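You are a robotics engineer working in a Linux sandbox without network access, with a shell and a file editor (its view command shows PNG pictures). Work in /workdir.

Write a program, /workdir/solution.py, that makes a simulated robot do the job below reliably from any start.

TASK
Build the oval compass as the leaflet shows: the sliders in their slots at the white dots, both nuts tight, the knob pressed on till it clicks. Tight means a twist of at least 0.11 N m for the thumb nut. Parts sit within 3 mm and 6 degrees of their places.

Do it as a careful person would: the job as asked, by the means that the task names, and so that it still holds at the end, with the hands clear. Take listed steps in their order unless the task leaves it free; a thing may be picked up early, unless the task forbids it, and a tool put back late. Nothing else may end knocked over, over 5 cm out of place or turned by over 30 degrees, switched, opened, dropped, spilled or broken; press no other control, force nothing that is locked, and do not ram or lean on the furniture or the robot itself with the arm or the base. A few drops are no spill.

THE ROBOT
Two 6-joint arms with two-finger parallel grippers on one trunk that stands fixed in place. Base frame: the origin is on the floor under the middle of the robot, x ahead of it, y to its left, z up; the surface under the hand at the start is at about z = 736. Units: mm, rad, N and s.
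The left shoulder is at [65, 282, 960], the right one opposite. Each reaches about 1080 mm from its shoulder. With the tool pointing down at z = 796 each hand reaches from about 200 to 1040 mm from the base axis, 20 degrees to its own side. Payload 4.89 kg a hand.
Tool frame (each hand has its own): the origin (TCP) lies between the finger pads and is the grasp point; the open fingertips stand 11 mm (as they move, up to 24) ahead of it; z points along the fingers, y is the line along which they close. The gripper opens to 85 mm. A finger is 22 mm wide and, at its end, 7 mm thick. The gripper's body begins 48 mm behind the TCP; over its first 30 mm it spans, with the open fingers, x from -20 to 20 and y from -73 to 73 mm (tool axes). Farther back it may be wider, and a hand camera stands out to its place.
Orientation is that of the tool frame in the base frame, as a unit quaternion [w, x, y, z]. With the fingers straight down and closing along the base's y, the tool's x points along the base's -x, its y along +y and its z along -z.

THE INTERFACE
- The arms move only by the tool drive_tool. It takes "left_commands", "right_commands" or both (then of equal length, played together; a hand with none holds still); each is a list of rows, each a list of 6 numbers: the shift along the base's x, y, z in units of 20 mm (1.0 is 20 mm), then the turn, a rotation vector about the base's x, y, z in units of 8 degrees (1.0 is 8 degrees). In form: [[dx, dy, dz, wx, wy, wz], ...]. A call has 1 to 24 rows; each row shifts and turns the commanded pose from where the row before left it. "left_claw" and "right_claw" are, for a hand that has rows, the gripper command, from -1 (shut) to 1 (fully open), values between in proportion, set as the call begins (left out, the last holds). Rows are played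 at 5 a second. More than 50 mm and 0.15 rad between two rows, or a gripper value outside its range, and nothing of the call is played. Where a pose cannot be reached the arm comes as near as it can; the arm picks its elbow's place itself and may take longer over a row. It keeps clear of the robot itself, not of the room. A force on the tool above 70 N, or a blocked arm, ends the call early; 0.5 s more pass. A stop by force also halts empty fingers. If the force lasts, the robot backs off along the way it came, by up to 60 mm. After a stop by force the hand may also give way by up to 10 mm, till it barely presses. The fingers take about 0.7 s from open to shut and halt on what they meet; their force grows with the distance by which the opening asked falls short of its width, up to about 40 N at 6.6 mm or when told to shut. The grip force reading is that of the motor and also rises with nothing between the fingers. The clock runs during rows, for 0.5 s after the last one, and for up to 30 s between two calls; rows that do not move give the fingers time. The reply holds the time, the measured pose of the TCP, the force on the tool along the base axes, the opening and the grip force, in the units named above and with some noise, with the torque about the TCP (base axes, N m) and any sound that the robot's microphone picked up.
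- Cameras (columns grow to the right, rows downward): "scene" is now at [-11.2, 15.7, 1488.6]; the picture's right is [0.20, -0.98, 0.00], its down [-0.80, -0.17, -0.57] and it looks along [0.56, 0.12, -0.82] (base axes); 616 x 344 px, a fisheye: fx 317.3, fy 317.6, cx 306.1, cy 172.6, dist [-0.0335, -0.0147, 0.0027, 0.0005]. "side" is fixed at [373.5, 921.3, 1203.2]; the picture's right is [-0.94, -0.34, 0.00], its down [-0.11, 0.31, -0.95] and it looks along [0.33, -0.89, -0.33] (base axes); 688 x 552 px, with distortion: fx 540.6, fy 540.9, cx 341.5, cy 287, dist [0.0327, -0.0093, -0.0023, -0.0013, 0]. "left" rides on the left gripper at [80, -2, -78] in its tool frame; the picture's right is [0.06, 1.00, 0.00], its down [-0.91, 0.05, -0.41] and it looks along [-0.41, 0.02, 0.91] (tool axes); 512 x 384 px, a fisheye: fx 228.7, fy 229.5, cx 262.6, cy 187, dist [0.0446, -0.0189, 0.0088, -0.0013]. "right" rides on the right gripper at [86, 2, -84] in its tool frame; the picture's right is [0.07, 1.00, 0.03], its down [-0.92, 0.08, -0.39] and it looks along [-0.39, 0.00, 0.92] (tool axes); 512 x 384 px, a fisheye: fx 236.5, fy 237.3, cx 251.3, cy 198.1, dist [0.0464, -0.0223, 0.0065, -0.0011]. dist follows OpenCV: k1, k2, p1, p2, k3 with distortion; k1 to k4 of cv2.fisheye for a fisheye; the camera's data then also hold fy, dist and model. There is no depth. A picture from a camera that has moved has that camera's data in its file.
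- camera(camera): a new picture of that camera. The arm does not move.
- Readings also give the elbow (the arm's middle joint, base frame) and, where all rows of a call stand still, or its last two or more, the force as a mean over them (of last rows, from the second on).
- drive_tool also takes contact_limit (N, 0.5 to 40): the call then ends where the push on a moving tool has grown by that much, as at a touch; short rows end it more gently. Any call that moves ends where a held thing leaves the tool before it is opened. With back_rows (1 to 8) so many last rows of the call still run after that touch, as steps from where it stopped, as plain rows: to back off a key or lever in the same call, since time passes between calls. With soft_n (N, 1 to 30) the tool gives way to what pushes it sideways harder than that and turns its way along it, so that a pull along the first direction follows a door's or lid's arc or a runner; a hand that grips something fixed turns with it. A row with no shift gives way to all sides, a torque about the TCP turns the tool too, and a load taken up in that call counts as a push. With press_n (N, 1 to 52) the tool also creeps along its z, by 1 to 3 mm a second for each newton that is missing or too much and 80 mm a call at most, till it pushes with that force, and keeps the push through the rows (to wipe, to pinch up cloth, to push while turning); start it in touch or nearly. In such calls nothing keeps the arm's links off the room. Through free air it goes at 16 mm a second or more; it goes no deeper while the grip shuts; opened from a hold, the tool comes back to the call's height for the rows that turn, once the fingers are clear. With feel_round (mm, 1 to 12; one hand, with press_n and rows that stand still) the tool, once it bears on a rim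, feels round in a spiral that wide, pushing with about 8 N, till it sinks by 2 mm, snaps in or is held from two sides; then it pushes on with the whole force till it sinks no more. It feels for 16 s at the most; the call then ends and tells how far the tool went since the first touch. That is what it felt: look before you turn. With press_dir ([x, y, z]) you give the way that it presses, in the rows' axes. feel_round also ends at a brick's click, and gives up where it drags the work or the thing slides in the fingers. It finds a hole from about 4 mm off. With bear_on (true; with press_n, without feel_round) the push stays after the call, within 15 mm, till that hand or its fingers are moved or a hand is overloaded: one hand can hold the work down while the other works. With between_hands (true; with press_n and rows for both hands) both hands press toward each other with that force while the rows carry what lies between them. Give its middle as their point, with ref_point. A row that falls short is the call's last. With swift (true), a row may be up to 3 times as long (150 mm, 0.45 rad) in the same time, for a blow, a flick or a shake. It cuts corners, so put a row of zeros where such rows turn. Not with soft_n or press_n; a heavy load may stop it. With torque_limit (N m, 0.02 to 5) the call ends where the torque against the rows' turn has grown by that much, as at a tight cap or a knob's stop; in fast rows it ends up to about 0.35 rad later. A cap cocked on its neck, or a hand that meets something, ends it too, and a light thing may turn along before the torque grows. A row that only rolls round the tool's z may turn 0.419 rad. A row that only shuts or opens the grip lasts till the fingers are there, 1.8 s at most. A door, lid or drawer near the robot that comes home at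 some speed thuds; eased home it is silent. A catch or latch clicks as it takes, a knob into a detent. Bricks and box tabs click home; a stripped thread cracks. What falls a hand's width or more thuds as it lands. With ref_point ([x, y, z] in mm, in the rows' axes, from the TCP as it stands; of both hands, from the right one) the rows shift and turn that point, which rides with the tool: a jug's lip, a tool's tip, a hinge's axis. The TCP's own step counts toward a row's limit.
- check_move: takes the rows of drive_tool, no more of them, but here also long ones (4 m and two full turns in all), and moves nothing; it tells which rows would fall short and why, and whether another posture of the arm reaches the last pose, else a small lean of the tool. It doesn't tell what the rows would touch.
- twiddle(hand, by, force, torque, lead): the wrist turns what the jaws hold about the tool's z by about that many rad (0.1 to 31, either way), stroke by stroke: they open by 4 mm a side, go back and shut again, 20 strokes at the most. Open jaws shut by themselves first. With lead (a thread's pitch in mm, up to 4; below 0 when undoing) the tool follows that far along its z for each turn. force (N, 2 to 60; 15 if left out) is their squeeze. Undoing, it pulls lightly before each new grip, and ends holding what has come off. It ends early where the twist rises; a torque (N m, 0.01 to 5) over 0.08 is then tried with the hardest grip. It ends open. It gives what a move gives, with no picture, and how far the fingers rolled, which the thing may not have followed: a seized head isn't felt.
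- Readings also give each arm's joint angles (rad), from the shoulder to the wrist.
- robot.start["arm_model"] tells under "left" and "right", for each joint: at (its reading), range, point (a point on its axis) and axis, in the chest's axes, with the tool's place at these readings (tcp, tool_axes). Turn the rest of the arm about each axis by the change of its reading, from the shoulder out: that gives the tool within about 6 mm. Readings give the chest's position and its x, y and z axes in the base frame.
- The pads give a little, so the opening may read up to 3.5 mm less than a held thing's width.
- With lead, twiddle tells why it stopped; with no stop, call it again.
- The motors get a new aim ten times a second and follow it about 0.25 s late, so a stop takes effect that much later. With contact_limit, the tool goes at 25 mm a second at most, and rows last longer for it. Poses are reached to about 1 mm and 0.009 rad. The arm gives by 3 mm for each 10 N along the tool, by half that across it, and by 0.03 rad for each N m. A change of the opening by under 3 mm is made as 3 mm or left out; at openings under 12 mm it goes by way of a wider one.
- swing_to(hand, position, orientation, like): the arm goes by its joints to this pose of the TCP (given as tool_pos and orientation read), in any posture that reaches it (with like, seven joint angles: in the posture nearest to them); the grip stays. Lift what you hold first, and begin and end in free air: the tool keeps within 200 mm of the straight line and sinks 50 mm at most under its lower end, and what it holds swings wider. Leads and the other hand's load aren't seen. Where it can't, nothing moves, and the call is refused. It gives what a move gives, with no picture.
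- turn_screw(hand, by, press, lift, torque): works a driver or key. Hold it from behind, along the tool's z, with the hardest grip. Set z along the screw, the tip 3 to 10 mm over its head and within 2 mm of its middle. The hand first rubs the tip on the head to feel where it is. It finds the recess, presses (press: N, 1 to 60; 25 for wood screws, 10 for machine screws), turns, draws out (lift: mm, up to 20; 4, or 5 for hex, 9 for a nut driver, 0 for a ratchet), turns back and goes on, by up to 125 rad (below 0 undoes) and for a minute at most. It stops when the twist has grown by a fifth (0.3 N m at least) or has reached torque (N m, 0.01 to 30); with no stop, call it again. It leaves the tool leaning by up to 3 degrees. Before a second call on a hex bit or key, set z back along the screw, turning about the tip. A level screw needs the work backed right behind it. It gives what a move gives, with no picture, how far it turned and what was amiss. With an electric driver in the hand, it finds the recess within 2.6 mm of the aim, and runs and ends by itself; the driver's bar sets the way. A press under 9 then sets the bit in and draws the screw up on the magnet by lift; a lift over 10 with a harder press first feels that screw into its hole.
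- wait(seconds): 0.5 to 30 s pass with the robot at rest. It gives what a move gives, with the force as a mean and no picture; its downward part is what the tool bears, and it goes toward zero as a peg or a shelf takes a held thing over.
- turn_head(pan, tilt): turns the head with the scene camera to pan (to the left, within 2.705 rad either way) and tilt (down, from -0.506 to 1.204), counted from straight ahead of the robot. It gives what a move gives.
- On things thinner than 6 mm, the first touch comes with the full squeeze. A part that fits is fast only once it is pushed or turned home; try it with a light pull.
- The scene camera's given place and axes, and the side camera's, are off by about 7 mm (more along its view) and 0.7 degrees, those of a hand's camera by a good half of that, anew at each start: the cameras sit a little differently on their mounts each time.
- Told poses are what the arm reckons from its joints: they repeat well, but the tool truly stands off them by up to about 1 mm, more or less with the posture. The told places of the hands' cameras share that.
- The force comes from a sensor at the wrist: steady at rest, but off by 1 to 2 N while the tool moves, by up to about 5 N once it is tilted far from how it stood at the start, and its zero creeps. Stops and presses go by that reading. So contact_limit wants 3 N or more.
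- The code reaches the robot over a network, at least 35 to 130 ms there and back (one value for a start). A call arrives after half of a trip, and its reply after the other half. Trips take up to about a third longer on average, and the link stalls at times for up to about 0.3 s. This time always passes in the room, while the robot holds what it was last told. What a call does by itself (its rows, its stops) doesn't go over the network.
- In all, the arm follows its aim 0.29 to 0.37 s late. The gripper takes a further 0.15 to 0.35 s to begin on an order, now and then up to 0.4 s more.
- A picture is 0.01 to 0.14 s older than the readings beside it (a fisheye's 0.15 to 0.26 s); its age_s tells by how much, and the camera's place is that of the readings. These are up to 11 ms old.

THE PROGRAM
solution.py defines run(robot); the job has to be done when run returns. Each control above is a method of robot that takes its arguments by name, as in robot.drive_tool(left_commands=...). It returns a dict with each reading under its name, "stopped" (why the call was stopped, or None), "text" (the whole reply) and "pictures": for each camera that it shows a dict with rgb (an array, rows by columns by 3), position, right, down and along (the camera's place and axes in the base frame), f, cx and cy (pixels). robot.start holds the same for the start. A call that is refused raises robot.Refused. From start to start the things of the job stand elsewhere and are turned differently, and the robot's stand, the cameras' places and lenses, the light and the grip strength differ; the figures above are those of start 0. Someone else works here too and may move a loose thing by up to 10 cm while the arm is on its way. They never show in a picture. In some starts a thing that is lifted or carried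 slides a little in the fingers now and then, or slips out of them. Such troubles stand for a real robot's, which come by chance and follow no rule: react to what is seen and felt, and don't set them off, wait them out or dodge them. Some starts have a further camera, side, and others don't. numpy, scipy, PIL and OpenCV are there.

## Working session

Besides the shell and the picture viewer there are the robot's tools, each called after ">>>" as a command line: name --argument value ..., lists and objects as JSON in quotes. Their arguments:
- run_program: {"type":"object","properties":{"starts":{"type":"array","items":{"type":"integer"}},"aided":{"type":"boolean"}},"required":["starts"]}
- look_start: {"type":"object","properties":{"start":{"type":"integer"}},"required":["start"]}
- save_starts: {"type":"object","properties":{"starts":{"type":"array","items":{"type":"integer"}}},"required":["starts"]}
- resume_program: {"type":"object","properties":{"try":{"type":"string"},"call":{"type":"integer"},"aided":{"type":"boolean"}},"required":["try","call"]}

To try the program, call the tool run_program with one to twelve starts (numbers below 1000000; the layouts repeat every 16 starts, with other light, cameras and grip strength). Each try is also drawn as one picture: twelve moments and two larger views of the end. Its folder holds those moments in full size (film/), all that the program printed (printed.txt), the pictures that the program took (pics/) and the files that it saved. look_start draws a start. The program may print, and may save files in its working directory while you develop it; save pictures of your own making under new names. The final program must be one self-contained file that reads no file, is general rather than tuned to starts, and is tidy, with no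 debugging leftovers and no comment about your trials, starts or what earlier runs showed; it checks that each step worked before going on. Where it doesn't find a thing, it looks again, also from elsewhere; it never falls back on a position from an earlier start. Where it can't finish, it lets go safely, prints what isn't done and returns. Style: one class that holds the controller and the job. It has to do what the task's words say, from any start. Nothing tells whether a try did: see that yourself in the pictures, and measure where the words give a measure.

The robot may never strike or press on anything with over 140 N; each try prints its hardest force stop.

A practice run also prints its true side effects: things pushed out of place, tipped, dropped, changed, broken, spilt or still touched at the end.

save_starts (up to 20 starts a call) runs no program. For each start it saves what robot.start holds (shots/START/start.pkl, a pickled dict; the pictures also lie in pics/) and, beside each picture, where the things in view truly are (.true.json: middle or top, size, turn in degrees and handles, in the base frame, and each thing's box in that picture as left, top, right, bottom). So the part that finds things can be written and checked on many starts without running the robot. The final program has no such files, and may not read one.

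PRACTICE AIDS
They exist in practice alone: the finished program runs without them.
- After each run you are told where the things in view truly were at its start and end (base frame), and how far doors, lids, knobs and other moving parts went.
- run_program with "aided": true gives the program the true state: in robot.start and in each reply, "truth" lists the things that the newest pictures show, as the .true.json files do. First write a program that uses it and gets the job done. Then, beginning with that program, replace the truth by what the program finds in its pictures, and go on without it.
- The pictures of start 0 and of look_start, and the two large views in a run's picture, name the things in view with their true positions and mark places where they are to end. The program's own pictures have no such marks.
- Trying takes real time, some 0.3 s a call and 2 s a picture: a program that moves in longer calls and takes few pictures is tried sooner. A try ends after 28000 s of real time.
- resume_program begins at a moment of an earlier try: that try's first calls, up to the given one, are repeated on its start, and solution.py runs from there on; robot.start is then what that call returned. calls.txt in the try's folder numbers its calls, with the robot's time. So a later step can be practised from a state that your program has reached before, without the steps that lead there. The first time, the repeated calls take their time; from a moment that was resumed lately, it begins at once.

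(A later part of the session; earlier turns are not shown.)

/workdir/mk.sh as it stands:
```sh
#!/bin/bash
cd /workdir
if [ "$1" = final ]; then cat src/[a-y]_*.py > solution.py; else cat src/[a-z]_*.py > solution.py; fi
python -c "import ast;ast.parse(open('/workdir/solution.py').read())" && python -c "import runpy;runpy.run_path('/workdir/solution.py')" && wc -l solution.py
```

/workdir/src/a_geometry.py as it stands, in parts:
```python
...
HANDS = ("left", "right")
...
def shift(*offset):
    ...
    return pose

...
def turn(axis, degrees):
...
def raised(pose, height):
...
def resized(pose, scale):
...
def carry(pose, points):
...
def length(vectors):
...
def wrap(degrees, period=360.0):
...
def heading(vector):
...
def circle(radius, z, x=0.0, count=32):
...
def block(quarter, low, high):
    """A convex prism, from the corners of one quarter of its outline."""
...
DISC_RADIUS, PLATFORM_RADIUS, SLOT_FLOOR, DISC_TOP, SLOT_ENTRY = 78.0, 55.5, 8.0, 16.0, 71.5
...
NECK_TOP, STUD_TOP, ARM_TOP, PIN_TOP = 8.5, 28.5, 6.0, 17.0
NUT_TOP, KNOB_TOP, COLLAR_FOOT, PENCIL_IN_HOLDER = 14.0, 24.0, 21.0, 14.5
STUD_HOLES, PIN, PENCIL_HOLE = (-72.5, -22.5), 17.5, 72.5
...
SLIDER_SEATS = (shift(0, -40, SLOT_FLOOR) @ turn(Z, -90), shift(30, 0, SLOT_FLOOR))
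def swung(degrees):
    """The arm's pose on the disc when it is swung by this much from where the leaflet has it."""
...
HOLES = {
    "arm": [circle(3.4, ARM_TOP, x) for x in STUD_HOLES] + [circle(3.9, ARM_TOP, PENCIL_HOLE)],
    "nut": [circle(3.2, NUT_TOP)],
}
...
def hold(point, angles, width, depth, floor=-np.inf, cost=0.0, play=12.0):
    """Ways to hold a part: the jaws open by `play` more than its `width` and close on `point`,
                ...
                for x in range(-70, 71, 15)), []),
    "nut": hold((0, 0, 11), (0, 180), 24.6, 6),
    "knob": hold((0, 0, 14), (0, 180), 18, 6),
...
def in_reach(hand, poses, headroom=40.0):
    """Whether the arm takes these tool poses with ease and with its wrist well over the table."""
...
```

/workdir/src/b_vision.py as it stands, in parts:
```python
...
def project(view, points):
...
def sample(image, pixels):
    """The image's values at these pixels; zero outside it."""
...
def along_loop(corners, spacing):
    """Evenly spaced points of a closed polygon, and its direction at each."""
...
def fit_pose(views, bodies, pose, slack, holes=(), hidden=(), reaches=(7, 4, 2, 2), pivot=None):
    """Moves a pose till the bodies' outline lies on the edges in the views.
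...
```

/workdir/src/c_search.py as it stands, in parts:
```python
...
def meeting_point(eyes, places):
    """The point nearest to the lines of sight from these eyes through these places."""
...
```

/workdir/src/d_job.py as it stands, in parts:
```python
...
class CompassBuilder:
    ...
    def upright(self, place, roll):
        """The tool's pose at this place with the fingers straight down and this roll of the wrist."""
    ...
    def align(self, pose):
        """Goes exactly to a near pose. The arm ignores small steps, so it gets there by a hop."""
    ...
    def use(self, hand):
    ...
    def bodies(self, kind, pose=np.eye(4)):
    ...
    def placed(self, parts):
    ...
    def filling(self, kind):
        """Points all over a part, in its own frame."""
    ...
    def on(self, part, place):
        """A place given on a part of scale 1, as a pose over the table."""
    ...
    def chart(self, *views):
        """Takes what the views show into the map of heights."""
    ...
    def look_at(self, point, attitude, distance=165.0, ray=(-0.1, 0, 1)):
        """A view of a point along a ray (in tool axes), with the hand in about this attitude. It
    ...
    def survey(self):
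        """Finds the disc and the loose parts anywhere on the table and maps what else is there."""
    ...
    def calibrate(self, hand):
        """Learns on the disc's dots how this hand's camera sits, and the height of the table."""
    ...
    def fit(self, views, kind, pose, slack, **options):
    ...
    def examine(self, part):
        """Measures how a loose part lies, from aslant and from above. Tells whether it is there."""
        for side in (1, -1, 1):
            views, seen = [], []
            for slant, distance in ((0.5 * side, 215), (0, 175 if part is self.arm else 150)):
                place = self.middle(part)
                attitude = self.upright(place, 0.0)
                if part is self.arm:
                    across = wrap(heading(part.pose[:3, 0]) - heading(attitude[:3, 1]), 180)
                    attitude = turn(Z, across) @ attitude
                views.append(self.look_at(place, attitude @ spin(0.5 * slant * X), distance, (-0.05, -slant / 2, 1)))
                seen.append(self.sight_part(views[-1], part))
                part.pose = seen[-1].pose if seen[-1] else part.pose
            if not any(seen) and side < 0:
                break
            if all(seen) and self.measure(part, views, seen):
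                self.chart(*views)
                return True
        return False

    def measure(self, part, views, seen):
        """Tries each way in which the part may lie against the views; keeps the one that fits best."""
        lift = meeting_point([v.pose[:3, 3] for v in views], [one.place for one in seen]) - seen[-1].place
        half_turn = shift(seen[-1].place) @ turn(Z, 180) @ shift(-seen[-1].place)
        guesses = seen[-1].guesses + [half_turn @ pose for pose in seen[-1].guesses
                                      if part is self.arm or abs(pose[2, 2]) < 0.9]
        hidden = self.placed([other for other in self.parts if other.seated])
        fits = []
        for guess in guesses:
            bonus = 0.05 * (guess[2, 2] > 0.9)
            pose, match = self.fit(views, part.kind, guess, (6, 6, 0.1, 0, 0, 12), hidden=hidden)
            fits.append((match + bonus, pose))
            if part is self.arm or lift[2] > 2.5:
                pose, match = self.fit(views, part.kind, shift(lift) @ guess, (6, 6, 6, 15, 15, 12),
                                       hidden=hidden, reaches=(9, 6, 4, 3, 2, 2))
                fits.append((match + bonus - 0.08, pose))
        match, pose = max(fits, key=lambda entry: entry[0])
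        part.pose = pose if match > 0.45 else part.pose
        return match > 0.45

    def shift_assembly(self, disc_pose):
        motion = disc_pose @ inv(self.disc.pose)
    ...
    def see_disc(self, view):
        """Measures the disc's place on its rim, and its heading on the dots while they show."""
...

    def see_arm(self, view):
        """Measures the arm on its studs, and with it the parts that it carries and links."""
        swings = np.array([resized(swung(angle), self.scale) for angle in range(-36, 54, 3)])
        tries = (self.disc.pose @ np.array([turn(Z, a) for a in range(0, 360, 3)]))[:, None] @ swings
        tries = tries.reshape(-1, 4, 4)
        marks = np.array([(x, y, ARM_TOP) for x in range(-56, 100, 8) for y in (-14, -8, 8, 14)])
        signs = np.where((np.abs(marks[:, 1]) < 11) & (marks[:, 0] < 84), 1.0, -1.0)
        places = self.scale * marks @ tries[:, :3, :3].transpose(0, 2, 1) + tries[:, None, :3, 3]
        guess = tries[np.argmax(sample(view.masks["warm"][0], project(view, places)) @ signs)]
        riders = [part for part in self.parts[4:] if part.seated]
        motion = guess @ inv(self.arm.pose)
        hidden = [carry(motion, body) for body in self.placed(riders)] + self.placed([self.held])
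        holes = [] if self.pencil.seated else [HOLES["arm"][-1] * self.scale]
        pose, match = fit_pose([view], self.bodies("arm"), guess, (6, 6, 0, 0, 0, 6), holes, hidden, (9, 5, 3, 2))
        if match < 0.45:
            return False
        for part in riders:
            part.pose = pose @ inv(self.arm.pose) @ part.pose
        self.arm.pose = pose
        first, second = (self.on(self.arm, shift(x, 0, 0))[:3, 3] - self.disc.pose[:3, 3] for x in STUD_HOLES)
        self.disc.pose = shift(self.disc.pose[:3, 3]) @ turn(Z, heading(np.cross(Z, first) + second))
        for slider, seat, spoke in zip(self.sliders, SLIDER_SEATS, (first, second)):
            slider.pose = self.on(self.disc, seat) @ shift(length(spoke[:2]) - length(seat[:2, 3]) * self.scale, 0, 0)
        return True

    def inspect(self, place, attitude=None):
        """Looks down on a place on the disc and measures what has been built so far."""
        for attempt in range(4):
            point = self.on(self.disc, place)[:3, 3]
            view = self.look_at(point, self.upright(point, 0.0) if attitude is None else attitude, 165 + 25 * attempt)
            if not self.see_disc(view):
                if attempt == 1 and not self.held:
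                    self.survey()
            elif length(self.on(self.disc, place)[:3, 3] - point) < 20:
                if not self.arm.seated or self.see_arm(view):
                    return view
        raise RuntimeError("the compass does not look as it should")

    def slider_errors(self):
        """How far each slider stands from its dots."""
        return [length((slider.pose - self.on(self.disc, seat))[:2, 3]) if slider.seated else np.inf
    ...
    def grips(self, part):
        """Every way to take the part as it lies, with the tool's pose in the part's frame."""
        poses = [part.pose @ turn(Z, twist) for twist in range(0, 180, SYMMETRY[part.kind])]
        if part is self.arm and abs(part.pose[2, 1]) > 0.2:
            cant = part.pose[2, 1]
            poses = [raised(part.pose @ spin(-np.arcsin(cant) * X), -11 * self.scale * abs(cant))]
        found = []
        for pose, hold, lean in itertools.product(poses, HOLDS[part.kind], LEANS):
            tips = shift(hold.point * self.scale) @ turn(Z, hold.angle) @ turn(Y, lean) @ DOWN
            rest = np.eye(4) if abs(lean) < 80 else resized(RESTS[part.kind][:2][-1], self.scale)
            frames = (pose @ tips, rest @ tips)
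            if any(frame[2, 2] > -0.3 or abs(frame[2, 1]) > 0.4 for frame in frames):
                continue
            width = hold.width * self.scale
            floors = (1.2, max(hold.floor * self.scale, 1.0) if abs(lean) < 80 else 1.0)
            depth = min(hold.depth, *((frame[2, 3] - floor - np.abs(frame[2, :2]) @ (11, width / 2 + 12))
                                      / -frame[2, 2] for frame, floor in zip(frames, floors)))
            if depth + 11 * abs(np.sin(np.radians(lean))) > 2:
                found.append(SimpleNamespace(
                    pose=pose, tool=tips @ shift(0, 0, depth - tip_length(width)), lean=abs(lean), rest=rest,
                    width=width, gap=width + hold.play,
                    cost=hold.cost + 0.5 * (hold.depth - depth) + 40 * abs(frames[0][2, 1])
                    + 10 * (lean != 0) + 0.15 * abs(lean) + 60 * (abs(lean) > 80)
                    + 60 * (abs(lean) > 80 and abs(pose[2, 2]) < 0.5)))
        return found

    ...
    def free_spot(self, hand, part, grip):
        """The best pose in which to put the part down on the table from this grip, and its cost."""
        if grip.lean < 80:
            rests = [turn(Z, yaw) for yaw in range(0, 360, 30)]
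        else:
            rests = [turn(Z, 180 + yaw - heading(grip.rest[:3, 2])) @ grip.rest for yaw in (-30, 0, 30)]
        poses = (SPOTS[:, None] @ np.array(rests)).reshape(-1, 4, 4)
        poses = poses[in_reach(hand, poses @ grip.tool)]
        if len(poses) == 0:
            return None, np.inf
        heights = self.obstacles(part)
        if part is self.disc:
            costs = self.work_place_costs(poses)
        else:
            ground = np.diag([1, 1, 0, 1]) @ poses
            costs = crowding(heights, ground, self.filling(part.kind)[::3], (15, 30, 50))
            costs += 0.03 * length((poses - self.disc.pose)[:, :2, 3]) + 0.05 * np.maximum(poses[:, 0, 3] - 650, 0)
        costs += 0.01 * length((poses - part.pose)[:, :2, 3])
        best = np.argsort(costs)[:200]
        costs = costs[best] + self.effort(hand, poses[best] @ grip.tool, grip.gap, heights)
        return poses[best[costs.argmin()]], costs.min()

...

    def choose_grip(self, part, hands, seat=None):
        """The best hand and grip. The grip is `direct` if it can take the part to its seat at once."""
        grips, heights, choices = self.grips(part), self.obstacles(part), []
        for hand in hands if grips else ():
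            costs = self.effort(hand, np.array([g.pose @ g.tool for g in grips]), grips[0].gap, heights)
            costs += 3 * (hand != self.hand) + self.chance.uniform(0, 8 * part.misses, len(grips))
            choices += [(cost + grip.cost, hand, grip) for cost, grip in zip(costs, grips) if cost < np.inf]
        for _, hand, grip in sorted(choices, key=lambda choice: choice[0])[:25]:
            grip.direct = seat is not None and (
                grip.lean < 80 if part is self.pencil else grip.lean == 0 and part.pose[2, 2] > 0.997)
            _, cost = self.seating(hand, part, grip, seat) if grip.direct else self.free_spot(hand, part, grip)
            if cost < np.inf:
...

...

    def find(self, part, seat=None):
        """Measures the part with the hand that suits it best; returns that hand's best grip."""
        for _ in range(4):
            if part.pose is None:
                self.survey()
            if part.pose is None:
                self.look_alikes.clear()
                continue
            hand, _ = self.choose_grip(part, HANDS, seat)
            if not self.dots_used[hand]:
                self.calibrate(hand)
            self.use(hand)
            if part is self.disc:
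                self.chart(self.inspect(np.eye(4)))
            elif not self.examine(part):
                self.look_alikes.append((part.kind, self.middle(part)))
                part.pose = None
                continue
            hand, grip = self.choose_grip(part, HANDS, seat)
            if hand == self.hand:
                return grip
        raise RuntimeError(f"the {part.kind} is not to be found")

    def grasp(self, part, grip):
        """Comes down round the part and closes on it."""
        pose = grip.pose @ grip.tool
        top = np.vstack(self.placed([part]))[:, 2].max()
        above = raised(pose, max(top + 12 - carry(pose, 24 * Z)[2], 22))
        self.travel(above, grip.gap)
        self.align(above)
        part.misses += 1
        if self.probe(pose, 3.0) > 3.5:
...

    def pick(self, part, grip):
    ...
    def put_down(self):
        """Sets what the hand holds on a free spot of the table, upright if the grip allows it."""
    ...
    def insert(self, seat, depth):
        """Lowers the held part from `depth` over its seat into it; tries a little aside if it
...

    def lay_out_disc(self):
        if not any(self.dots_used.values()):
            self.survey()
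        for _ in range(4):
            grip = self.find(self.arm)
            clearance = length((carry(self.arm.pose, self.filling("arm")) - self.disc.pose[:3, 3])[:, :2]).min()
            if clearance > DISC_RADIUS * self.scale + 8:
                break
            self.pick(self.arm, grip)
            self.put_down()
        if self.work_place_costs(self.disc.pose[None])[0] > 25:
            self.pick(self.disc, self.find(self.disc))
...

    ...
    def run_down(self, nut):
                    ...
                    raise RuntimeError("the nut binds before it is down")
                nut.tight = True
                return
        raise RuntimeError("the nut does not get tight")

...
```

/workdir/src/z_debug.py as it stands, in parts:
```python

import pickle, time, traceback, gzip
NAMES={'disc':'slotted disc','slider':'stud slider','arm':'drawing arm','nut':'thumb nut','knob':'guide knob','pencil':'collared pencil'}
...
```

```bash
cd /workdir && grep -v " snap \| align \| probe \|see_disc\|disc, <\|sight_part" runs/019_start14/log.txt | awk '$1>137 && $1<215' | cut -c1-170 | head -64; grep "fit ((v17" runs/019_start14/log.txt | cut -c1-190; grep align runs/019_start14/log.txt | awk '{printf "%s ",$NF}'
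```

```text
141   236    fit ((v47, v48), arm, <[875.4 -13.3   0. ] h179.2 t0.0>, (6, 6, 0.10, 0, 0, 12)) -> (<[877.2 -10.6   0. ] h179.1 t0.0>, 0.83) 
141   236    fit ((v47, v48), arm, <[875.4 -13.3  -0. ] h179.2 t0.0>, (6, 6, 6, 15, 15, 12)) -> (<[ 8.771e+02 -1.070e+01  3.000e-01] h179.1 t1.6>, 0.85) 
141   236    fit ((v47, v48), arm, <[875.4 -13.3   0. ] h-0.8 t0.0>, (6, 6, 0.10, 0, 0, 12)) -> (<[877.1 -10.6   0. ] h-0.9 t0.0>, 1.00) 
141   236    fit ((v47, v48), arm, <[875.4 -13.3  -0. ] h-0.8 t0.0>, (6, 6, 6, 15, 15, 12)) -> (<[ 8.771e+02 -1.070e+01  1.000e-01] h-0.9 t1.5>, 1.00) 
141   236   measure (arm, (v47, v48), (sight(0.85 [875. -13.   8.]), sight(0.86 [875. -13.   8.]))) -> True arm <[877.1 -10.6   0. ] h-0.9 t0.0> ERR [ 0.1 -0.6  0.7] true
141   236   choose_grip (arm, (left, right), <[629.6  32.5  16.4] h39.2 t0.0>) -> (right, grip(lean 0 cost 2.0 direct True at [-24.9   0.    1.3])) 
146   249     drive 11 None {'contact_limit': 4} <[851.9 -10.1  25.5] h178.7 t179.7> F [0.1, 0.4, 0.4] M 0.02 gap 33.8  
147   250    drive 2 0 {} <[852.  -10.2  25.5] h178.9 t179.8> F [-0.2, 0.3, 1.1] M 0.01 gap 22.0  
147   250   grasp (arm, grip(lean 0 cost 2.0 direct True at [-25.1   0.    1.5])) -> None 
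150   256   see_held (v49) -> None arm <[658.2  69.6  75.3] h39.3 t0.3> ERR [ 0.2 -0.3  0.9] true yaw 39.0 tilt 0
155   268     drive 20 None {'contact_limit': 4} <[609.8  17.   41.6] h-140.7 t179.6> F [-0.1, -0.1, 3.9] M 0.02 gap 22.0  
155   268   insert (<[610.1  16.6  41.9] h-140.9 t180.0>, 19.91) -> None 
159   274    see_arm (v50) -> True arm <[628.9  32.4  16.4] h39.1 t0.0> ERR [-1.1 -0.6  1.1] true yaw 39.0 tilt 1(0.56, 1.14)
159   274   true_up () -> v50 
159   274  fit_arm () -> None 
159   274   choose_grip (nut, (left, right), <[572.9 -13.1  28.4] h39.1 t0.0>) RAISED no hand can take the nut as it lies
159   274  fit_nut (0) RAISED no hand can take the nut as it lies
161   277  recover () -> None 
178   300   survey () -> None 
178   300   choose_grip (nut, (left, right), <[572.9 -13.1  28.4] h39.1 t0.0>) RAISED no hand can take the nut as it lies
178   300  fit_nut (0) RAISED no hand can take the nut as it lies
180   306  recover () -> None 
197   328   survey () -> None 
197   328   choose_grip (nut, (left, right), <[572.7 -13.2  28.4] h39.1 t0.0>) -> (right, grip(lean 60 cost 21.6 direct False at [ 0.7 -0.  10.5])) 
201   335    fit ((v67, v68), nut, <[ 633.7 -126.2    0. ] h51.1 t0.0>, (6, 6, 0.10, 0, 0, 12)) -> (<[ 633.6 -126.1    0. ] h44.8 t0.0>, 0.83) 
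201   335    fit ((v67, v68), nut, <[ 633.5 -126.3    2.8] h51.1 t0.0>, (6, 6, 6, 15, 15, 12)) -> (<[ 633.5 -125.3    0.7] h44.3 t4.0>, 0.85) 
201   335    fit ((v67, v68), nut, <[ 633.6 -126.1   13.9] h-128.9 t180.0>, (6, 6, 0.10, 0, 0, 12)) -> (<[ 634.3 -127.1   13.9] h-126.9 t180.0>, 0.47) 
201   335    fit ((v67, v68), nut, <[ 633.5 -126.2   16.7] h-128.9 t180.0>, (6, 6, 6, 15, 15, 12)) -> (<[ 633.2 -125.9   18.2] h-130.9 t177.2>, 0.80) 
201   335   measure (nut, (v67, v68), (sight(0.91 [ 634. -128.    7.]), sight(0.97 [ 634. -126.    7.]))) -> True nut <[ 633.6 -126.1    0. ] h44.8 t0.0> ERR [ 0.6 -0.1  
201   335   choose_grip (nut, (left, right), <[572.7 -13.2  28.4] h39.1 t0.0>) -> (right, grip(lean 0 cost 0.0 direct True at [0. 0. 5.])) 
203   340     drive 9 None {'contact_limit': 4} <[ 633.2 -126.2   29.3] h-165.4 t179.8> F [0.4, 0.3, 0.2] M 0.02 gap 36.5  
204   342    drive 2 0 {} <[ 633.2 -126.2   29.4] h-165.4 t179.8> F [0.6, 0.4, 0.6] M 0.01 gap 23.9  
204   342   grasp (nut, grip(lean 0 cost 0.0 direct True at [ 0.4 -0.   5.4])) -> None 
207   347   see_arm (v69) -> True arm <[629.4  32.8  16.4] h39.3 t0.0> ERR [-0.6 -0.2  1.1] true yaw 39.0 tilt 1(0.18, 0.61)
207   347   see_held (v69) -> None nut <[631.8  18.3  82.6] h-155.6 t0.5> ERR [0.8 0.2 0.8] true yaw 70.0 tilt 1
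212   358     drive 12 None {'contact_limit': 4} <[573.1 -12.4  58. ] h-155.5 t180.0> F [0.4, 0.4, 0.9] M 0.0 gap 23.9 stopped in row 12 (right hand): the force on the to
212   358   insert (<[573.2 -13.   57.8] h-155.7 t180.0>, 7.97) -> None 
 40    58    fit ((v17, v18), arm, <[874.7  -8.5   0. ] h179.1 t0.0>, (6, 6, 0.10, 0, 0, 12)) -> (<[876.2 -11.4  -0. ] h179.1 t0.0>, 0.72) 
 40    58    fit ((v17, v18), arm, <[875.9  -9.8  -5.1] h179.1 t0.0>, (6, 6, 6, 15, 15, 12)) -> (<[875.5 -12.5  -1.6] h179.3 t7.6>, 0.85) 
 40    58    fit ((v17, v18), arm, <[874.7  -8.5   0. ] h-0.9 t0.0>, (6, 6, 0.10, 0, 0, 12)) -> (<[876.2 -11.3  -0. ] h-0.9 t0.0>, 0.81) 
 40    58    fit ((v17, v18), arm, <[875.9  -9.8  -5.1] h-0.9 t0.0>, (6, 6, 6, 15, 15, 12)) -> (<[876.2 -12.4  -0.9] h-0.9 t8.5>, 0.99) 
0.38 0.81 0.58 0.33 0.31 0.80 0.46 0.39 0.65 0.25 0.49 0.44 0.46 0.89 0.82 0.44 0.43 0.43 0.59 0.45 0.36 0.75 0.41 0.47 0.34 0.69 0.98 0.38 0.70 0.28 0.81 0.85 
```

```bash
cd /workdir && cat > tmp/ed.py <<'EOF'
def edit(name,*pairs):
    p='/workdir/src/'+name; s=open(p).read()
    for a,b in zip(pairs[::2],pairs[1::2]):
        assert s.count(a)==1,(s.count(a),a)
        s=s.replace(a,b)
    open(p,'w').write(s)
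def redef(name,fn,text):
    import re
    p='/workdir/src/'+name; s=open(p).read()
    m=re.search(r'^( *)def '+fn+r'\(',s,re.M); ind=m.group(1)
    e=re.compile(r'\n(\n+) {0,%d}\S'%len(ind)).search(s,m.end())
    end=e.start()+1 if e else len(s.rstrip('\n'))+1
    s=s[:m.start()]+text.strip('\n')+'\n'+s[end:] if text else s[:m.start()]+s[end:].lstrip('\n')
    open(p,'w').write(s)
EOF
python - <<'EOF'
import sys;sys.path.insert(0,'/workdir/tmp')
from ed import *
edit('a_geometry.py','"nut": hold((0, 0, 11), (0, 180), 24.6, 6)','"nut": hold((0, 0, 9), (0, 180), 24.6, 4)')
J='d_job.py'
redef(J,'measure','''
    def measure(self, part, views, seen):
        """Tries each way in which the part may lie against the views; keeps the one that fits best.
        It may lean or lie on something only if it is higher than it would be on the table."""
        lift = meeting_point([v.pose[:3, 3] for v in views], [one.place for one in seen]) - seen[-1].place
        half_turn = shift(seen[-1].place) @ turn(Z, 180) @ shift(-seen[-1].place)
        guesses = seen[-1].guesses + [half_turn @ pose for pose in seen[-1].guesses
                                      if part is self.arm or abs(pose[2, 2]) < 0.9]
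        hidden = self.placed([other for other in self.parts if other.seated])
        middle = carry(inv(part.pose), self.middle(part))
        fits = [self.fit(views, part.kind, guess, (6, 6, 0.1, 0, 0, 12), hidden=hidden) for guess in guesses]
        if max(match for _, match in fits) < (0.95 if part is self.arm else 0.65):
            for guess in guesses:
                pose, match = self.fit(views, part.kind, shift(lift) @ guess, (6, 6, 6, 15, 15, 12),
                                       hidden=hidden, reaches=(9, 6, 4, 3, 2, 2))
                if (carry(pose, middle) - carry(guess, middle))[2] > 2.5:
                    fits.append((pose, match - 0.05))
        pose, match = max(fits, key=lambda fit: fit[1] + 0.05 * (fit[0][2, 2] > 0.9))
        part.pose = pose if match > 0.45 else part.pose
        return match > 0.45
''')
redef(J,'see_arm','''
    def see_arm(self, view):
        """Measures the arm on its studs, and with it the parts that it carries and links."""
        riders = [part for part in self.parts[4:] if part.seated]
        mounts = [inv(self.arm.pose) @ part.pose for part in riders]
        guess = self.sight_arm(view)
        hidden = self.placed([self.held])
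        covers = sum((self.bodies(part.kind, guess @ mount) for part, mount in zip(riders, mounts)), hidden)
        holes = [] if self.pencil.seated else [HOLES["arm"][-1] * self.scale]
        pose, match = fit_pose([view], self.bodies("arm"), guess, (6, 6, 0, 0, 0, 6), holes, covers, (9, 5, 3, 2))
        studs = [pose @ shift(x * self.scale, 0, 0) for x in STUD_HOLES]
        for i, nut in enumerate(self.nuts):
            if nut.seated:
                studs[i], nut_match = self.fit([view], "nut", shift(studs[i][:2, 3], nut.pose[2, 3]),
                                               (3, 3, 0, 0, 0, 0), hidden=hidden)
                match = min(match, nut_match)
        if match < 0.4:
            return False
        self.arm.pose = pose
        for part, mount in zip(riders, mounts):
            part.pose = pose @ mount
        spokes = [(stud - self.disc.pose)[:3, 3] * (1, 1, 0) for stud in studs]
        self.disc.pose = shift(self.disc.pose[:3, 3]) @ turn(Z, heading(np.cross(Z, spokes[0]) + spokes[1]))
        for slider, nut, seat, stud in zip(self.sliders, self.nuts, SLIDER_SEATS, studs):
            slider.pose = self.on(self.disc, seat)
            slider.pose[:2, 3] = stud[:2, 3]
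            nut.pose = stud if nut.seated else nut.pose
        return True

    def sight_arm(self, view):
        """Of all poses that the studs let the arm take on the disc, the one most like the view."""
        swings = np.array([resized(swung(angle), self.scale) for angle in range(-36, 54, 3)])
        headings = self.disc.pose @ np.array([turn(Z, angle) for angle in range(0, 360, 3)])
        poses = (headings[:, None] @ swings).reshape(-1, 4, 4)

        def count(colour, points):
            places = self.scale * np.array(points) @ poses[:, :3, :3].transpose(0, 2, 1) + poses[:, None, :3, 3]
            return sample(view.masks[colour][0] & view.clear, project(view, places)).sum(1)

        votes = (count("warm", [(x, y, ARM_TOP) for x in range(-82, 83, 4) for y in (-8, 8)])
                 - count("warm", along_loop(block([(88, 14)], ARM_TOP, ARM_TOP)[[0, 2, 6, 4]], 4)[0]))
        for nut, x in zip(self.nuts, STUD_HOLES):
            votes += nut.seated * count("dark", circle(10, ARM_TOP + NUT_TOP, x, 16))
        return poses[np.argmax(votes - 0.1 * length((poses - self.arm.pose)[:, :3, 3]))]
''')
redef(J,'inspect','''
    def across(self, place, part):
        """An upright tool pose from which a long part shows from side to side of the picture."""
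        pose = self.upright(place, 0.0)
        return pose @ turn(-Z, wrap(heading(part.pose[:3, 0]) - heading(pose[:3, 1]), 180))

    def inspect(self, place, attitude=None):
        """Looks down on a place on the disc and measures what has been built so far."""
        for attempt in range(4):
            point = self.on(self.disc, place)[:3, 3]
            if self.arm.seated or attitude is None:
                attitude = self.across(point, self.arm) if self.arm.seated else self.upright(point, 0.0)
            view = self.look_at(point, attitude, 165 + 25 * attempt)
            if not self.see_disc(view):
                if attempt == 1 and not self.held:
                    self.survey()
            elif length(self.on(self.disc, place)[:3, 3] - point) < 20:
                if not self.arm.seated or self.see_arm(view):
                    return view
        raise RuntimeError("the compass does not look as it should")
''')
edit(J,'''                attitude = self.upright(place, 0.0)
                if part is self.arm:
                    across = wrap(heading(part.pose[:3, 0]) - heading(attitude[:3, 1]), 180)
                    attitude = turn(Z, across) @ attitude
''','''                attitude = self.across(place, part) if part is self.arm else self.upright(place, 0.0)
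''',
'''        if part is self.arm and abs(part.pose[2, 1]) > 0.2:
            cant = part.pose[2, 1]
            poses = [raised(''','''        if part is self.arm and abs(part.pose[2, 1]) > 0.1:
            cant = part.pose[2, 1]
            poses += [raised(''',
'''        self.align(above)
        part.misses''','''        if part is self.disc:
            self.align(above)
        part.misses''',
'''                nut.tight = True
''','''                nut.tight = True
                nut.pose[2, 3] = self.arm.pose[2, 3] + ARM_TOP * self.scale
''')
redef(J,'find','''
    def find(self, part, seat=None):
        """Measures the part with the hand that suits it best; returns that hand's best grip."""
        hand = None
        for _ in range(5):
            if part.pose is None:
                self.survey()
            if part.pose is None:
                self.look_alikes.clear()
                continue
            place = self.middle(part)
            if hand is None:
                near = in_reach(self.hand, self.upright(place + 24 * Z, 0.0))
                hand = self.hand if near else HANDS[int(place[1] < 0)]
            if not self.dots_used[hand]:
                self.calibrate(hand)
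            self.use(hand)
            if part is self.disc:
                self.chart(self.inspect(np.eye(4)))
            elif not self.examine(part):
                self.look_alikes.append((part.kind, place))
                part.pose = hand = None
                continue
            hand, grip = self.choose_grip(part, seat)
            if hand == self.hand:
                return grip
        raise RuntimeError(f"the {part.kind} is not to be found")
''')
edit(J,'def choose_grip(self, part, hands, seat=None):','def choose_grip(self, part, seat):','for hand in hands if grips else ():','for hand in HANDS if grips else ():',
'''            grip = self.find(self.arm)
            clearance = length((carry(self.arm.pose, self.filling("arm")) - self.disc.pose[:3, 3])[:, :2]).min()
            if clearance > DISC_RADIUS * self.scale + 8:
                break
            self.pick(self.arm, grip)
            self.put_down()
''','''            if self.arm.pose is None or self.arm_near_disc(25):
                grip = self.find(self.arm)
                if not self.arm_near_disc(8):
                    break
                self.pick(self.arm, grip)
                self.put_down()
''','''    def lay_out_disc(self):
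''','''    def arm_near_disc(self, margin):
        points = carry(inv(self.disc.pose) @ self.arm.pose, np.linspace(-85, 85, 35)[:, None] * X * self.scale)
        return length(points[:, :2]).min() < (DISC_RADIUS + 11) * self.scale + margin

    def lay_out_disc(self):
''')
EOF
sed -i 's/^import pickle, time, traceback, gzip/import pickle, time, traceback, gzip\nnp.set_printoptions(suppress=True)/' src/z_debug.py; ./mk.sh
```

```text
1533 solution.py
```

>>> run_program --starts '[0,8,4,6]' --aided true

```text
start 0: the program crashed; ended at 57 s after 38 calls; force stops 0; side effects: none; picture: runs/020_start0/film.png
truly, at the start (base frame, mm): slotted disc middle [915.0, 199.0, 744.0], turned -2.0 degrees; stud slider middle [778.0, 159.0, 751.0], turned -134.0 degrees; stud slider middle [506.0, 56.0, 751.0], turned 107.0 degrees; drawing arm middle [604.0, 100.0, 745.0], turned -100.0 degrees; collared pencil middle [904.0, 25.0, 792.0], turned -118.0 degrees; thumb nut middle [817.0, -25.0, 743.0], turned 115.0 degrees; thumb nut middle [631.0, -87.0, 743.0], turned -121.0 degrees; guide knob middle [686.0, 127.0, 745.0], turned -164.0 degrees; arm rest middle [786.0, 323.0, 744.0], turned -80.0 degrees; stem cap middle [719.0, 476.0, 762.0], turned -87.0 degrees; stem cap middle [763.0, 478.0, 762.0], turned -87.0 degrees; stem cap middle [717.0, 512.0, 762.0], turned -87.0 degrees; set case middle [726.0, -381.0, 740.0], turned -89.0 degrees; stem cap middle [761.0, 514.0, 762.0], turned -87.0 degrees; lead tube middle [853.0, 480.0, 778.0], turned -85.0 degrees; peg block middle [739.0, 513.0, 747.0], turned -87.0 degrees
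truly, at the end (base frame, mm): slotted disc middle [915.0, 199.0, 744.0], turned -2.0 degrees; stud slider middle [778.0, 159.0, 751.0], turned -134.0 degrees; stud slider middle [506.0, 56.0, 751.0], turned 107.0 degrees; drawing arm middle [604.0, 100.0, 745.0], turned -100.0 degrees; collared pencil middle [904.0, 25.0, 792.0], turned -118.0 degrees; thumb nut middle [817.0, -25.0, 743.0], turned 115.0 degrees; thumb nut middle [631.0, -87.0, 743.0], turned -121.0 degrees; guide knob middle [686.0, 127.0, 745.0], turned -164.0 degrees; leaflet middle [1134.0, 189.0, 871.0], turned -89.0 degrees; pencil holder middle [904.0, 25.0, 755.0], turned -118.0 degrees; arm rest middle [786.0, 323.0, 744.0], turned -80.0 degrees; lead tube middle [944.0, 488.0, 778.0], turned -85.0 degrees; lead tube middle [898.0, 484.0, 778.0], turned -85.0 degrees; lead tube middle [853.0, 480.0, 778.0], turned -85.0 degrees; tube block middle [896.0, 508.0, 750.0], turned -85.0 degrees; lead tube middle [940.0, 536.0, 778.0], turned -85.0 degrees
views 18 real 37 cpu 5
Traceback (most recent call last):
  File "solution.py", line 1532, in run
    try: b.build()
         ~~~~~~~^^
  File "solution.py", line 1459, in build
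    while steps and self.attempt(*steps[0]):
                    ~~~~~~~~~~~~^^^^^^^^^^^
  File "solution.py", line 1447, in attempt
    step(*arguments)
    ~~~~^^^^^^^^^^^^
  File "solution.py", line 1518, in f
    try: out=getattr(CompassBuilder,name)(s,*a,**k)
             ~~~~~~~~~~~~~~~~~~~~~~~~~~~~^^^^^^^^^^
  File "solution.py", line 1277, in lay_out_disc
    self.pick(self.disc, self.find(self.disc))
                         ~~~~~~~~~^^^^^^^^^^^
  File "solution.py", line 1183, in find
    hand, grip = self.choose_grip(part, seat)
                 ~~~~~~~~~~~~~~~~^^^^^^^^^^^^
  File "solution.py", line 1518, in f
    try: out=getattr(CompassBuilder,name)(s,*a,**k)
             ~~~~~~~~~~~~~~~~~~~~~~~~~~~~^^^^^^^^^^
  File "solution.py", line 1140, in choose_grip
    grips, heights, choices = self.grips(part), self.obstacles(part), []
                              ~~~~~~~~~~^^^^^^
  File "solution.py", line 1079, in grips
    rest = np.eye(4) if abs(lean) < 80 else resized(RESTS[part.kind][:2][-1], self.scale)
                                                    ~~~~~^^^^^^^^^^^
KeyError: 'disc'

start 8: the program crashed; ended at 78 s after 50 calls; force stops 0; side effects: none; picture: runs/020_start8/film.png
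truly, at the start (base frame, mm): slotted disc middle [846.0, 107.0, 743.0], turned -137.0 degrees; stud slider middle [869.0, -54.0, 750.0], turned 35.0 degrees; stud slider middle [699.0, -215.0, 750.0], turned 33.0 degrees; drawing arm middle [750.0, 104.0, 747.0], turned -77.0 degrees; collared pencil middle [928.0, -157.0, 790.0], turned -78.0 degrees; thumb nut middle [772.0, -56.0, 742.0], turned 144.0 degrees; thumb nut middle [802.0, -182.0, 742.0], turned -51.0 degrees; guide knob middle [588.0, 65.0, 744.0], turned 87.0 degrees; set case middle [650.0, -448.0, 740.0], turned -84.0 degrees; arm rest middle [813.0, 322.0, 743.0], turned -76.0 degrees; stem cap middle [724.0, 450.0, 762.0], turned -131.0 degrees; stem cap middle [691.0, 479.0, 762.0], turned -131.0 degrees; stem cap middle [748.0, 477.0, 762.0], turned -131.0 degrees; set case middle [662.0, -549.0, 740.0], turned -95.0 degrees; stem cap middle [714.0, 506.0, 762.0], turned -131.0 degrees; peg block middle [731.0, 492.0, 747.0], turned -131.0 degrees
truly, at the end (base frame, mm): slotted disc middle [846.0, 107.0, 743.0], turned -137.0 degrees; stud slider middle [869.0, -54.0, 750.0], turned 35.0 degrees; stud slider middle [699.0, -215.0, 750.0], turned 33.0 degrees; drawing arm middle [628.0, 124.0, 744.0], turned -29.0 degrees; collared pencil middle [928.0, -157.0, 790.0], turned -78.0 degrees; thumb nut middle [772.0, -56.0, 742.0], turned 144.0 degrees; thumb nut middle [802.0, -182.0, 742.0], turned -51.0 degrees; guide knob middle [588.0, 65.0, 744.0], turned 87.0 degrees; leaflet middle [1128.0, 68.0, 875.0], turned -95.0 degrees; arm rest middle [813.0, 322.0, 743.0], turned -76.0 degrees; pencil holder middle [928.0, -157.0, 754.0], turned -78.0 degrees; set case middle [650.0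, -448.0, 740.0], turned -84.0 degrees; set case middle [662.0, -549.0, 740.0], turned -95.0 degrees; lead tube middle [999.0, 420.0, 778.0], turned -113.0 degrees; lead tube middle [956.0, 439.0, 778.0], turned -113.0 degrees; lead tube middle [912.0, 458.0, 778.0], turned -113.0 degrees
views 20 real 50 cpu 6
Traceback (most recent call last):
  File "solution.py", line 1532, in run
    try: b.build()
         ~~~~~~~^^
  File "solution.py", line 1459, in build
    while steps and self.attempt(*steps[0]):
                    ~~~~~~~~~~~~^^^^^^^^^^^
  File "solution.py", line 1447, in attempt
    step(*arguments)
    ~~~~^^^^^^^^^^^^
  File "solution.py", line 1518, in f
    try: out=getattr(CompassBuilder,name)(s,*a,**k)
             ~~~~~~~~~~~~~~~~~~~~~~~~~~~~^^^^^^^^^^
  File "solution.py", line 1277, in lay_out_disc
    self.pick(self.disc, self.find(self.disc))
                         ~~~~~~~~~^^^^^^^^^^^
  File "solution.py", line 1183, in find
    hand, grip = self.choose_grip(part, seat)
                 ~~~~~~~~~~~~~~~~^^^^^^^^^^^^
  File "solution.py", line 1518, in f
    try: out=getattr(CompassBuilder,name)(s,*a,**k)
             ~~~~~~~~~~~~~~~~~~~~~~~~~~~~^^^^^^^^^^
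  File "solution.py", line 1140, in choose_grip
    grips, heights, choices = self.grips(part), self.obstacles(part), []
                              ~~~~~~~~~~^^^^^^
  File "solution.py", line 1079, in grips
    rest = np.eye(4) if abs(lean) < 80 else resized(RESTS[part.kind][:2][-1], self.scale)
                                                    ~~~~~^^^^^^^^^^^
KeyError: 'disc'

start 4: the program crashed; ended at 54 s after 38 calls; force stops 0; side effects: none; picture: runs/020_start4/film.png
truly, at the start (base frame, mm): slotted disc middle [929.0, 183.0, 746.0], turned -69.0 degrees; stud slider middle [893.0, 20.0, 752.0], turned 40.0 degrees; stud slider middle [849.0, -106.0, 752.0], turned 139.0 degrees; drawing arm middle [738.0, 336.0, 753.0], turned -74.0 degrees; collared pencil middle [1024.0, -67.0, 787.0], turned -5.0 degrees; thumb nut middle [797.0, 109.0, 745.0], turned -39.0 degrees; thumb nut middle [827.0, 16.0, 745.0], turned -56.0 degrees; guide knob middle [886.0, -51.0, 747.0], turned 83.0 degrees; arm rest middle [793.0, 417.0, 747.0], turned -62.0 degrees; set case middle [807.0, -383.0, 743.0], turned -90.0 degrees; set case middle [808.0, -470.0, 743.0], turned -90.0 degrees; stem cap middle [830.0, 595.0, 765.0], turned -31.0 degrees; lead tube middle [958.0, 496.0, 777.0], turned -149.0 degrees; stem cap middle [799.0, 613.0, 765.0], turned -31.0 degrees; lead tube middle [936.0, 532.0, 777.0], turned -149.0 degrees; stem cap middle [768.0, 631.0, 765.0], turned -31.0 degrees
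truly, at the end (base frame, mm): slotted disc middle [929.0, 183.0, 746.0], turned -69.0 degrees; stud slider middle [893.0, 20.0, 752.0], turned 40.0 degrees; stud slider middle [849.0, -106.0, 752.0], turned 139.0 degrees; drawing arm middle [738.0, 336.0, 753.0], turned -74.0 degrees; collared pencil middle [1024.0, -67.0, 787.0], turned -5.0 degrees; thumb nut middle [797.0, 109.0, 745.0], turned -39.0 degrees; thumb nut middle [827.0, 16.0, 745.0], turned -56.0 degrees; guide knob middle [886.0, -51.0, 747.0], turned 83.0 degrees; leaflet middle [1184.0, 202.0, 866.0], turned -97.0 degrees; pencil holder middle [1024.0, -67.0, 755.0], turned -116.0 degrees; arm rest middle [793.0, 417.0, 747.0], turned -62.0 degrees; lead tube middle [958.0, 496.0, 777.0], turned -149.0 degrees; lead tube middle [996.0, 518.0, 777.0], turned -149.0 degrees; lead tube middle [936.0, 532.0, 777.0], turned -149.0 degrees; tube block middle [955.0, 543.0, 752.0], turned -149.0 degrees; lead tube middle [974.0, 554.0, 777.0], turned -149.0 degrees
views 18 real 36 cpu 5
Traceback (most recent call last):
  File "solution.py", line 1532, in run
    try: b.build()
         ~~~~~~~^^
  File "solution.py", line 1459, in build
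    while steps and self.attempt(*steps[0]):
                    ~~~~~~~~~~~~^^^^^^^^^^^
  File "solution.py", line 1447, in attempt
    step(*arguments)
    ~~~~^^^^^^^^^^^^
  File "solution.py", line 1518, in f
    try: out=getattr(CompassBuilder,name)(s,*a,**k)
             ~~~~~~~~~~~~~~~~~~~~~~~~~~~~^^^^^^^^^^
  File "solution.py", line 1277, in lay_out_disc
    self.pick(self.disc, self.find(self.disc))
                         ~~~~~~~~~^^^^^^^^^^^
  File "solution.py", line 1183, in find
    hand, grip = self.choose_grip(part, seat)
                 ~~~~~~~~~~~~~~~~^^^^^^^^^^^^
  File "solution.py", line 1518, in f
    try: out=getattr(CompassBuilder,name)(s,*a,**k)
             ~~~~~~~~~~~~~~~~~~~~~~~~~~~~^^^^^^^^^^
  File "solution.py", line 1140, in choose_grip
    grips, heights, choices = self.grips(part), self.obstacles(part), []
                              ~~~~~~~~~~^^^^^^
  File "solution.py", line 1079, in grips
    rest = np.eye(4) if abs(lean) < 80 else resized(RESTS[part.kind][:2][-1], self.scale)
                                                    ~~~~~^^^^^^^^^^^
KeyError: 'disc'

start 6: the program crashed; ended at 77 s after 50 calls; force stops 0; side effects: none; picture: runs/020_start6/film.png
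truly, at the start (base frame, mm): slotted disc middle [811.0, 50.0, 755.0], turned -11.0 degrees; stud slider middle [571.0, -112.0, 761.0], turned 165.0 degrees; stud slider middle [629.0, -62.0, 761.0], turned -48.0 degrees; drawing arm middle [856.0, 54.0, 772.0], turned 7.0 degrees; collared pencil middle [866.0, -135.0, 803.0], turned -109.0 degrees; thumb nut middle [688.0, -79.0, 754.0], turned 180.0 degrees; thumb nut middle [711.0, -137.0, 754.0], turned 169.0 degrees; guide knob middle [700.0, 4.0, 756.0], turned -11.0 degrees; set case middle [680.0, -486.0, 751.0], turned -89.0 degrees; stem cap middle [598.0, 446.0, 773.0], turned -97.0 degrees; arm rest middle [777.0, 290.0, 755.0], turned -109.0 degrees; stem cap middle [646.0, 476.0, 773.0], turned -97.0 degrees; stem cap middle [603.0, 482.0, 773.0], turned -97.0 degrees; set case middle [682.0, -573.0, 751.0], turned -89.0 degrees; peg block middle [624.0, 479.0, 758.0], turned -97.0 degrees; stem cap middle [651.0, 512.0, 773.0], turned -97.0 degrees
truly, at the end (base frame, mm): slotted disc middle [811.0, 50.0, 755.0], turned -11.0 degrees; stud slider middle [571.0, -112.0, 761.0], turned 165.0 degrees; stud slider middle [629.0, -62.0, 761.0], turned -48.0 degrees; drawing arm middle [656.0, 150.0, 755.0], turned 30.0 degrees; collared pencil middle [866.0, -135.0, 803.0], turned -109.0 degrees; thumb nut middle [688.0, -79.0, 754.0], turned 180.0 degrees; thumb nut middle [711.0, -137.0, 754.0], turned 169.0 degrees; guide knob middle [700.0, 4.0, 756.0], turned -11.0 degrees; pencil holder middle [866.0, -135.0, 765.0], turned -109.0 degrees; leaflet middle [1078.0, 69.0, 885.0], turned -89.0 degrees; arm rest middle [777.0, 290.0, 755.0], turned -109.0 degrees; set case middle [680.0,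 -486.0, 751.0], turned -89.0 degrees; set case middle [682.0, -573.0, 751.0], turned -89.0 degrees; lead tube middle [913.0, 448.0, 784.0], turned -133.0 degrees; lead tube middle [883.0, 477.0, 784.0], turned -133.0 degrees
views 20 real 52 cpu 6
Traceback (most recent call last):
  File "solution.py", line 1532, in run
    try: b.build()
         ~~~~~~~^^
  File "solution.py", line 1459, in build
    while steps and self.attempt(*steps[0]):
                    ~~~~~~~~~~~~^^^^^^^^^^^
  File "solution.py", line 1447, in attempt
    step(*arguments)
    ~~~~^^^^^^^^^^^^
  File "solution.py", line 1518, in f
    try: out=getattr(CompassBuilder,name)(s,*a,**k)
             ~~~~~~~~~~~~~~~~~~~~~~~~~~~~^^^^^^^^^^
  File "solution.py", line 1277, in lay_out_disc
    self.pick(self.disc, self.find(self.disc))
                         ~~~~~~~~~^^^^^^^^^^^
  File "solution.py", line 1183, in find
    hand, grip = self.choose_grip(part, seat)
                 ~~~~~~~~~~~~~~~~^^^^^^^^^^^^
  File "solution.py", line 1518, in f
    try: out=getattr(CompassBuilder,name)(s,*a,**k)
             ~~~~~~~~~~~~~~~~~~~~~~~~~~~~^^^^^^^^^^
  File "solution.py", line 1140, in choose_grip
    grips, heights, choices = self.grips(part), self.obstacles(part), []
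                              ~~~~~~~~~~^^^^^^
  File "solution.py", line 1079, in grips
    rest = np.eye(4) if abs(lean) < 80 else resized(RESTS[part.kind][:2][-1], self.scale)
                                                    ~~~~~^^^^^^^^^^^
KeyError: 'disc'
```

```bash
du -sh /workdir/runs; df -h /workdir | tail -1
```

```text
262M	/workdir/runs
/dev/vda        252G  1.8G   80G   3% /
```

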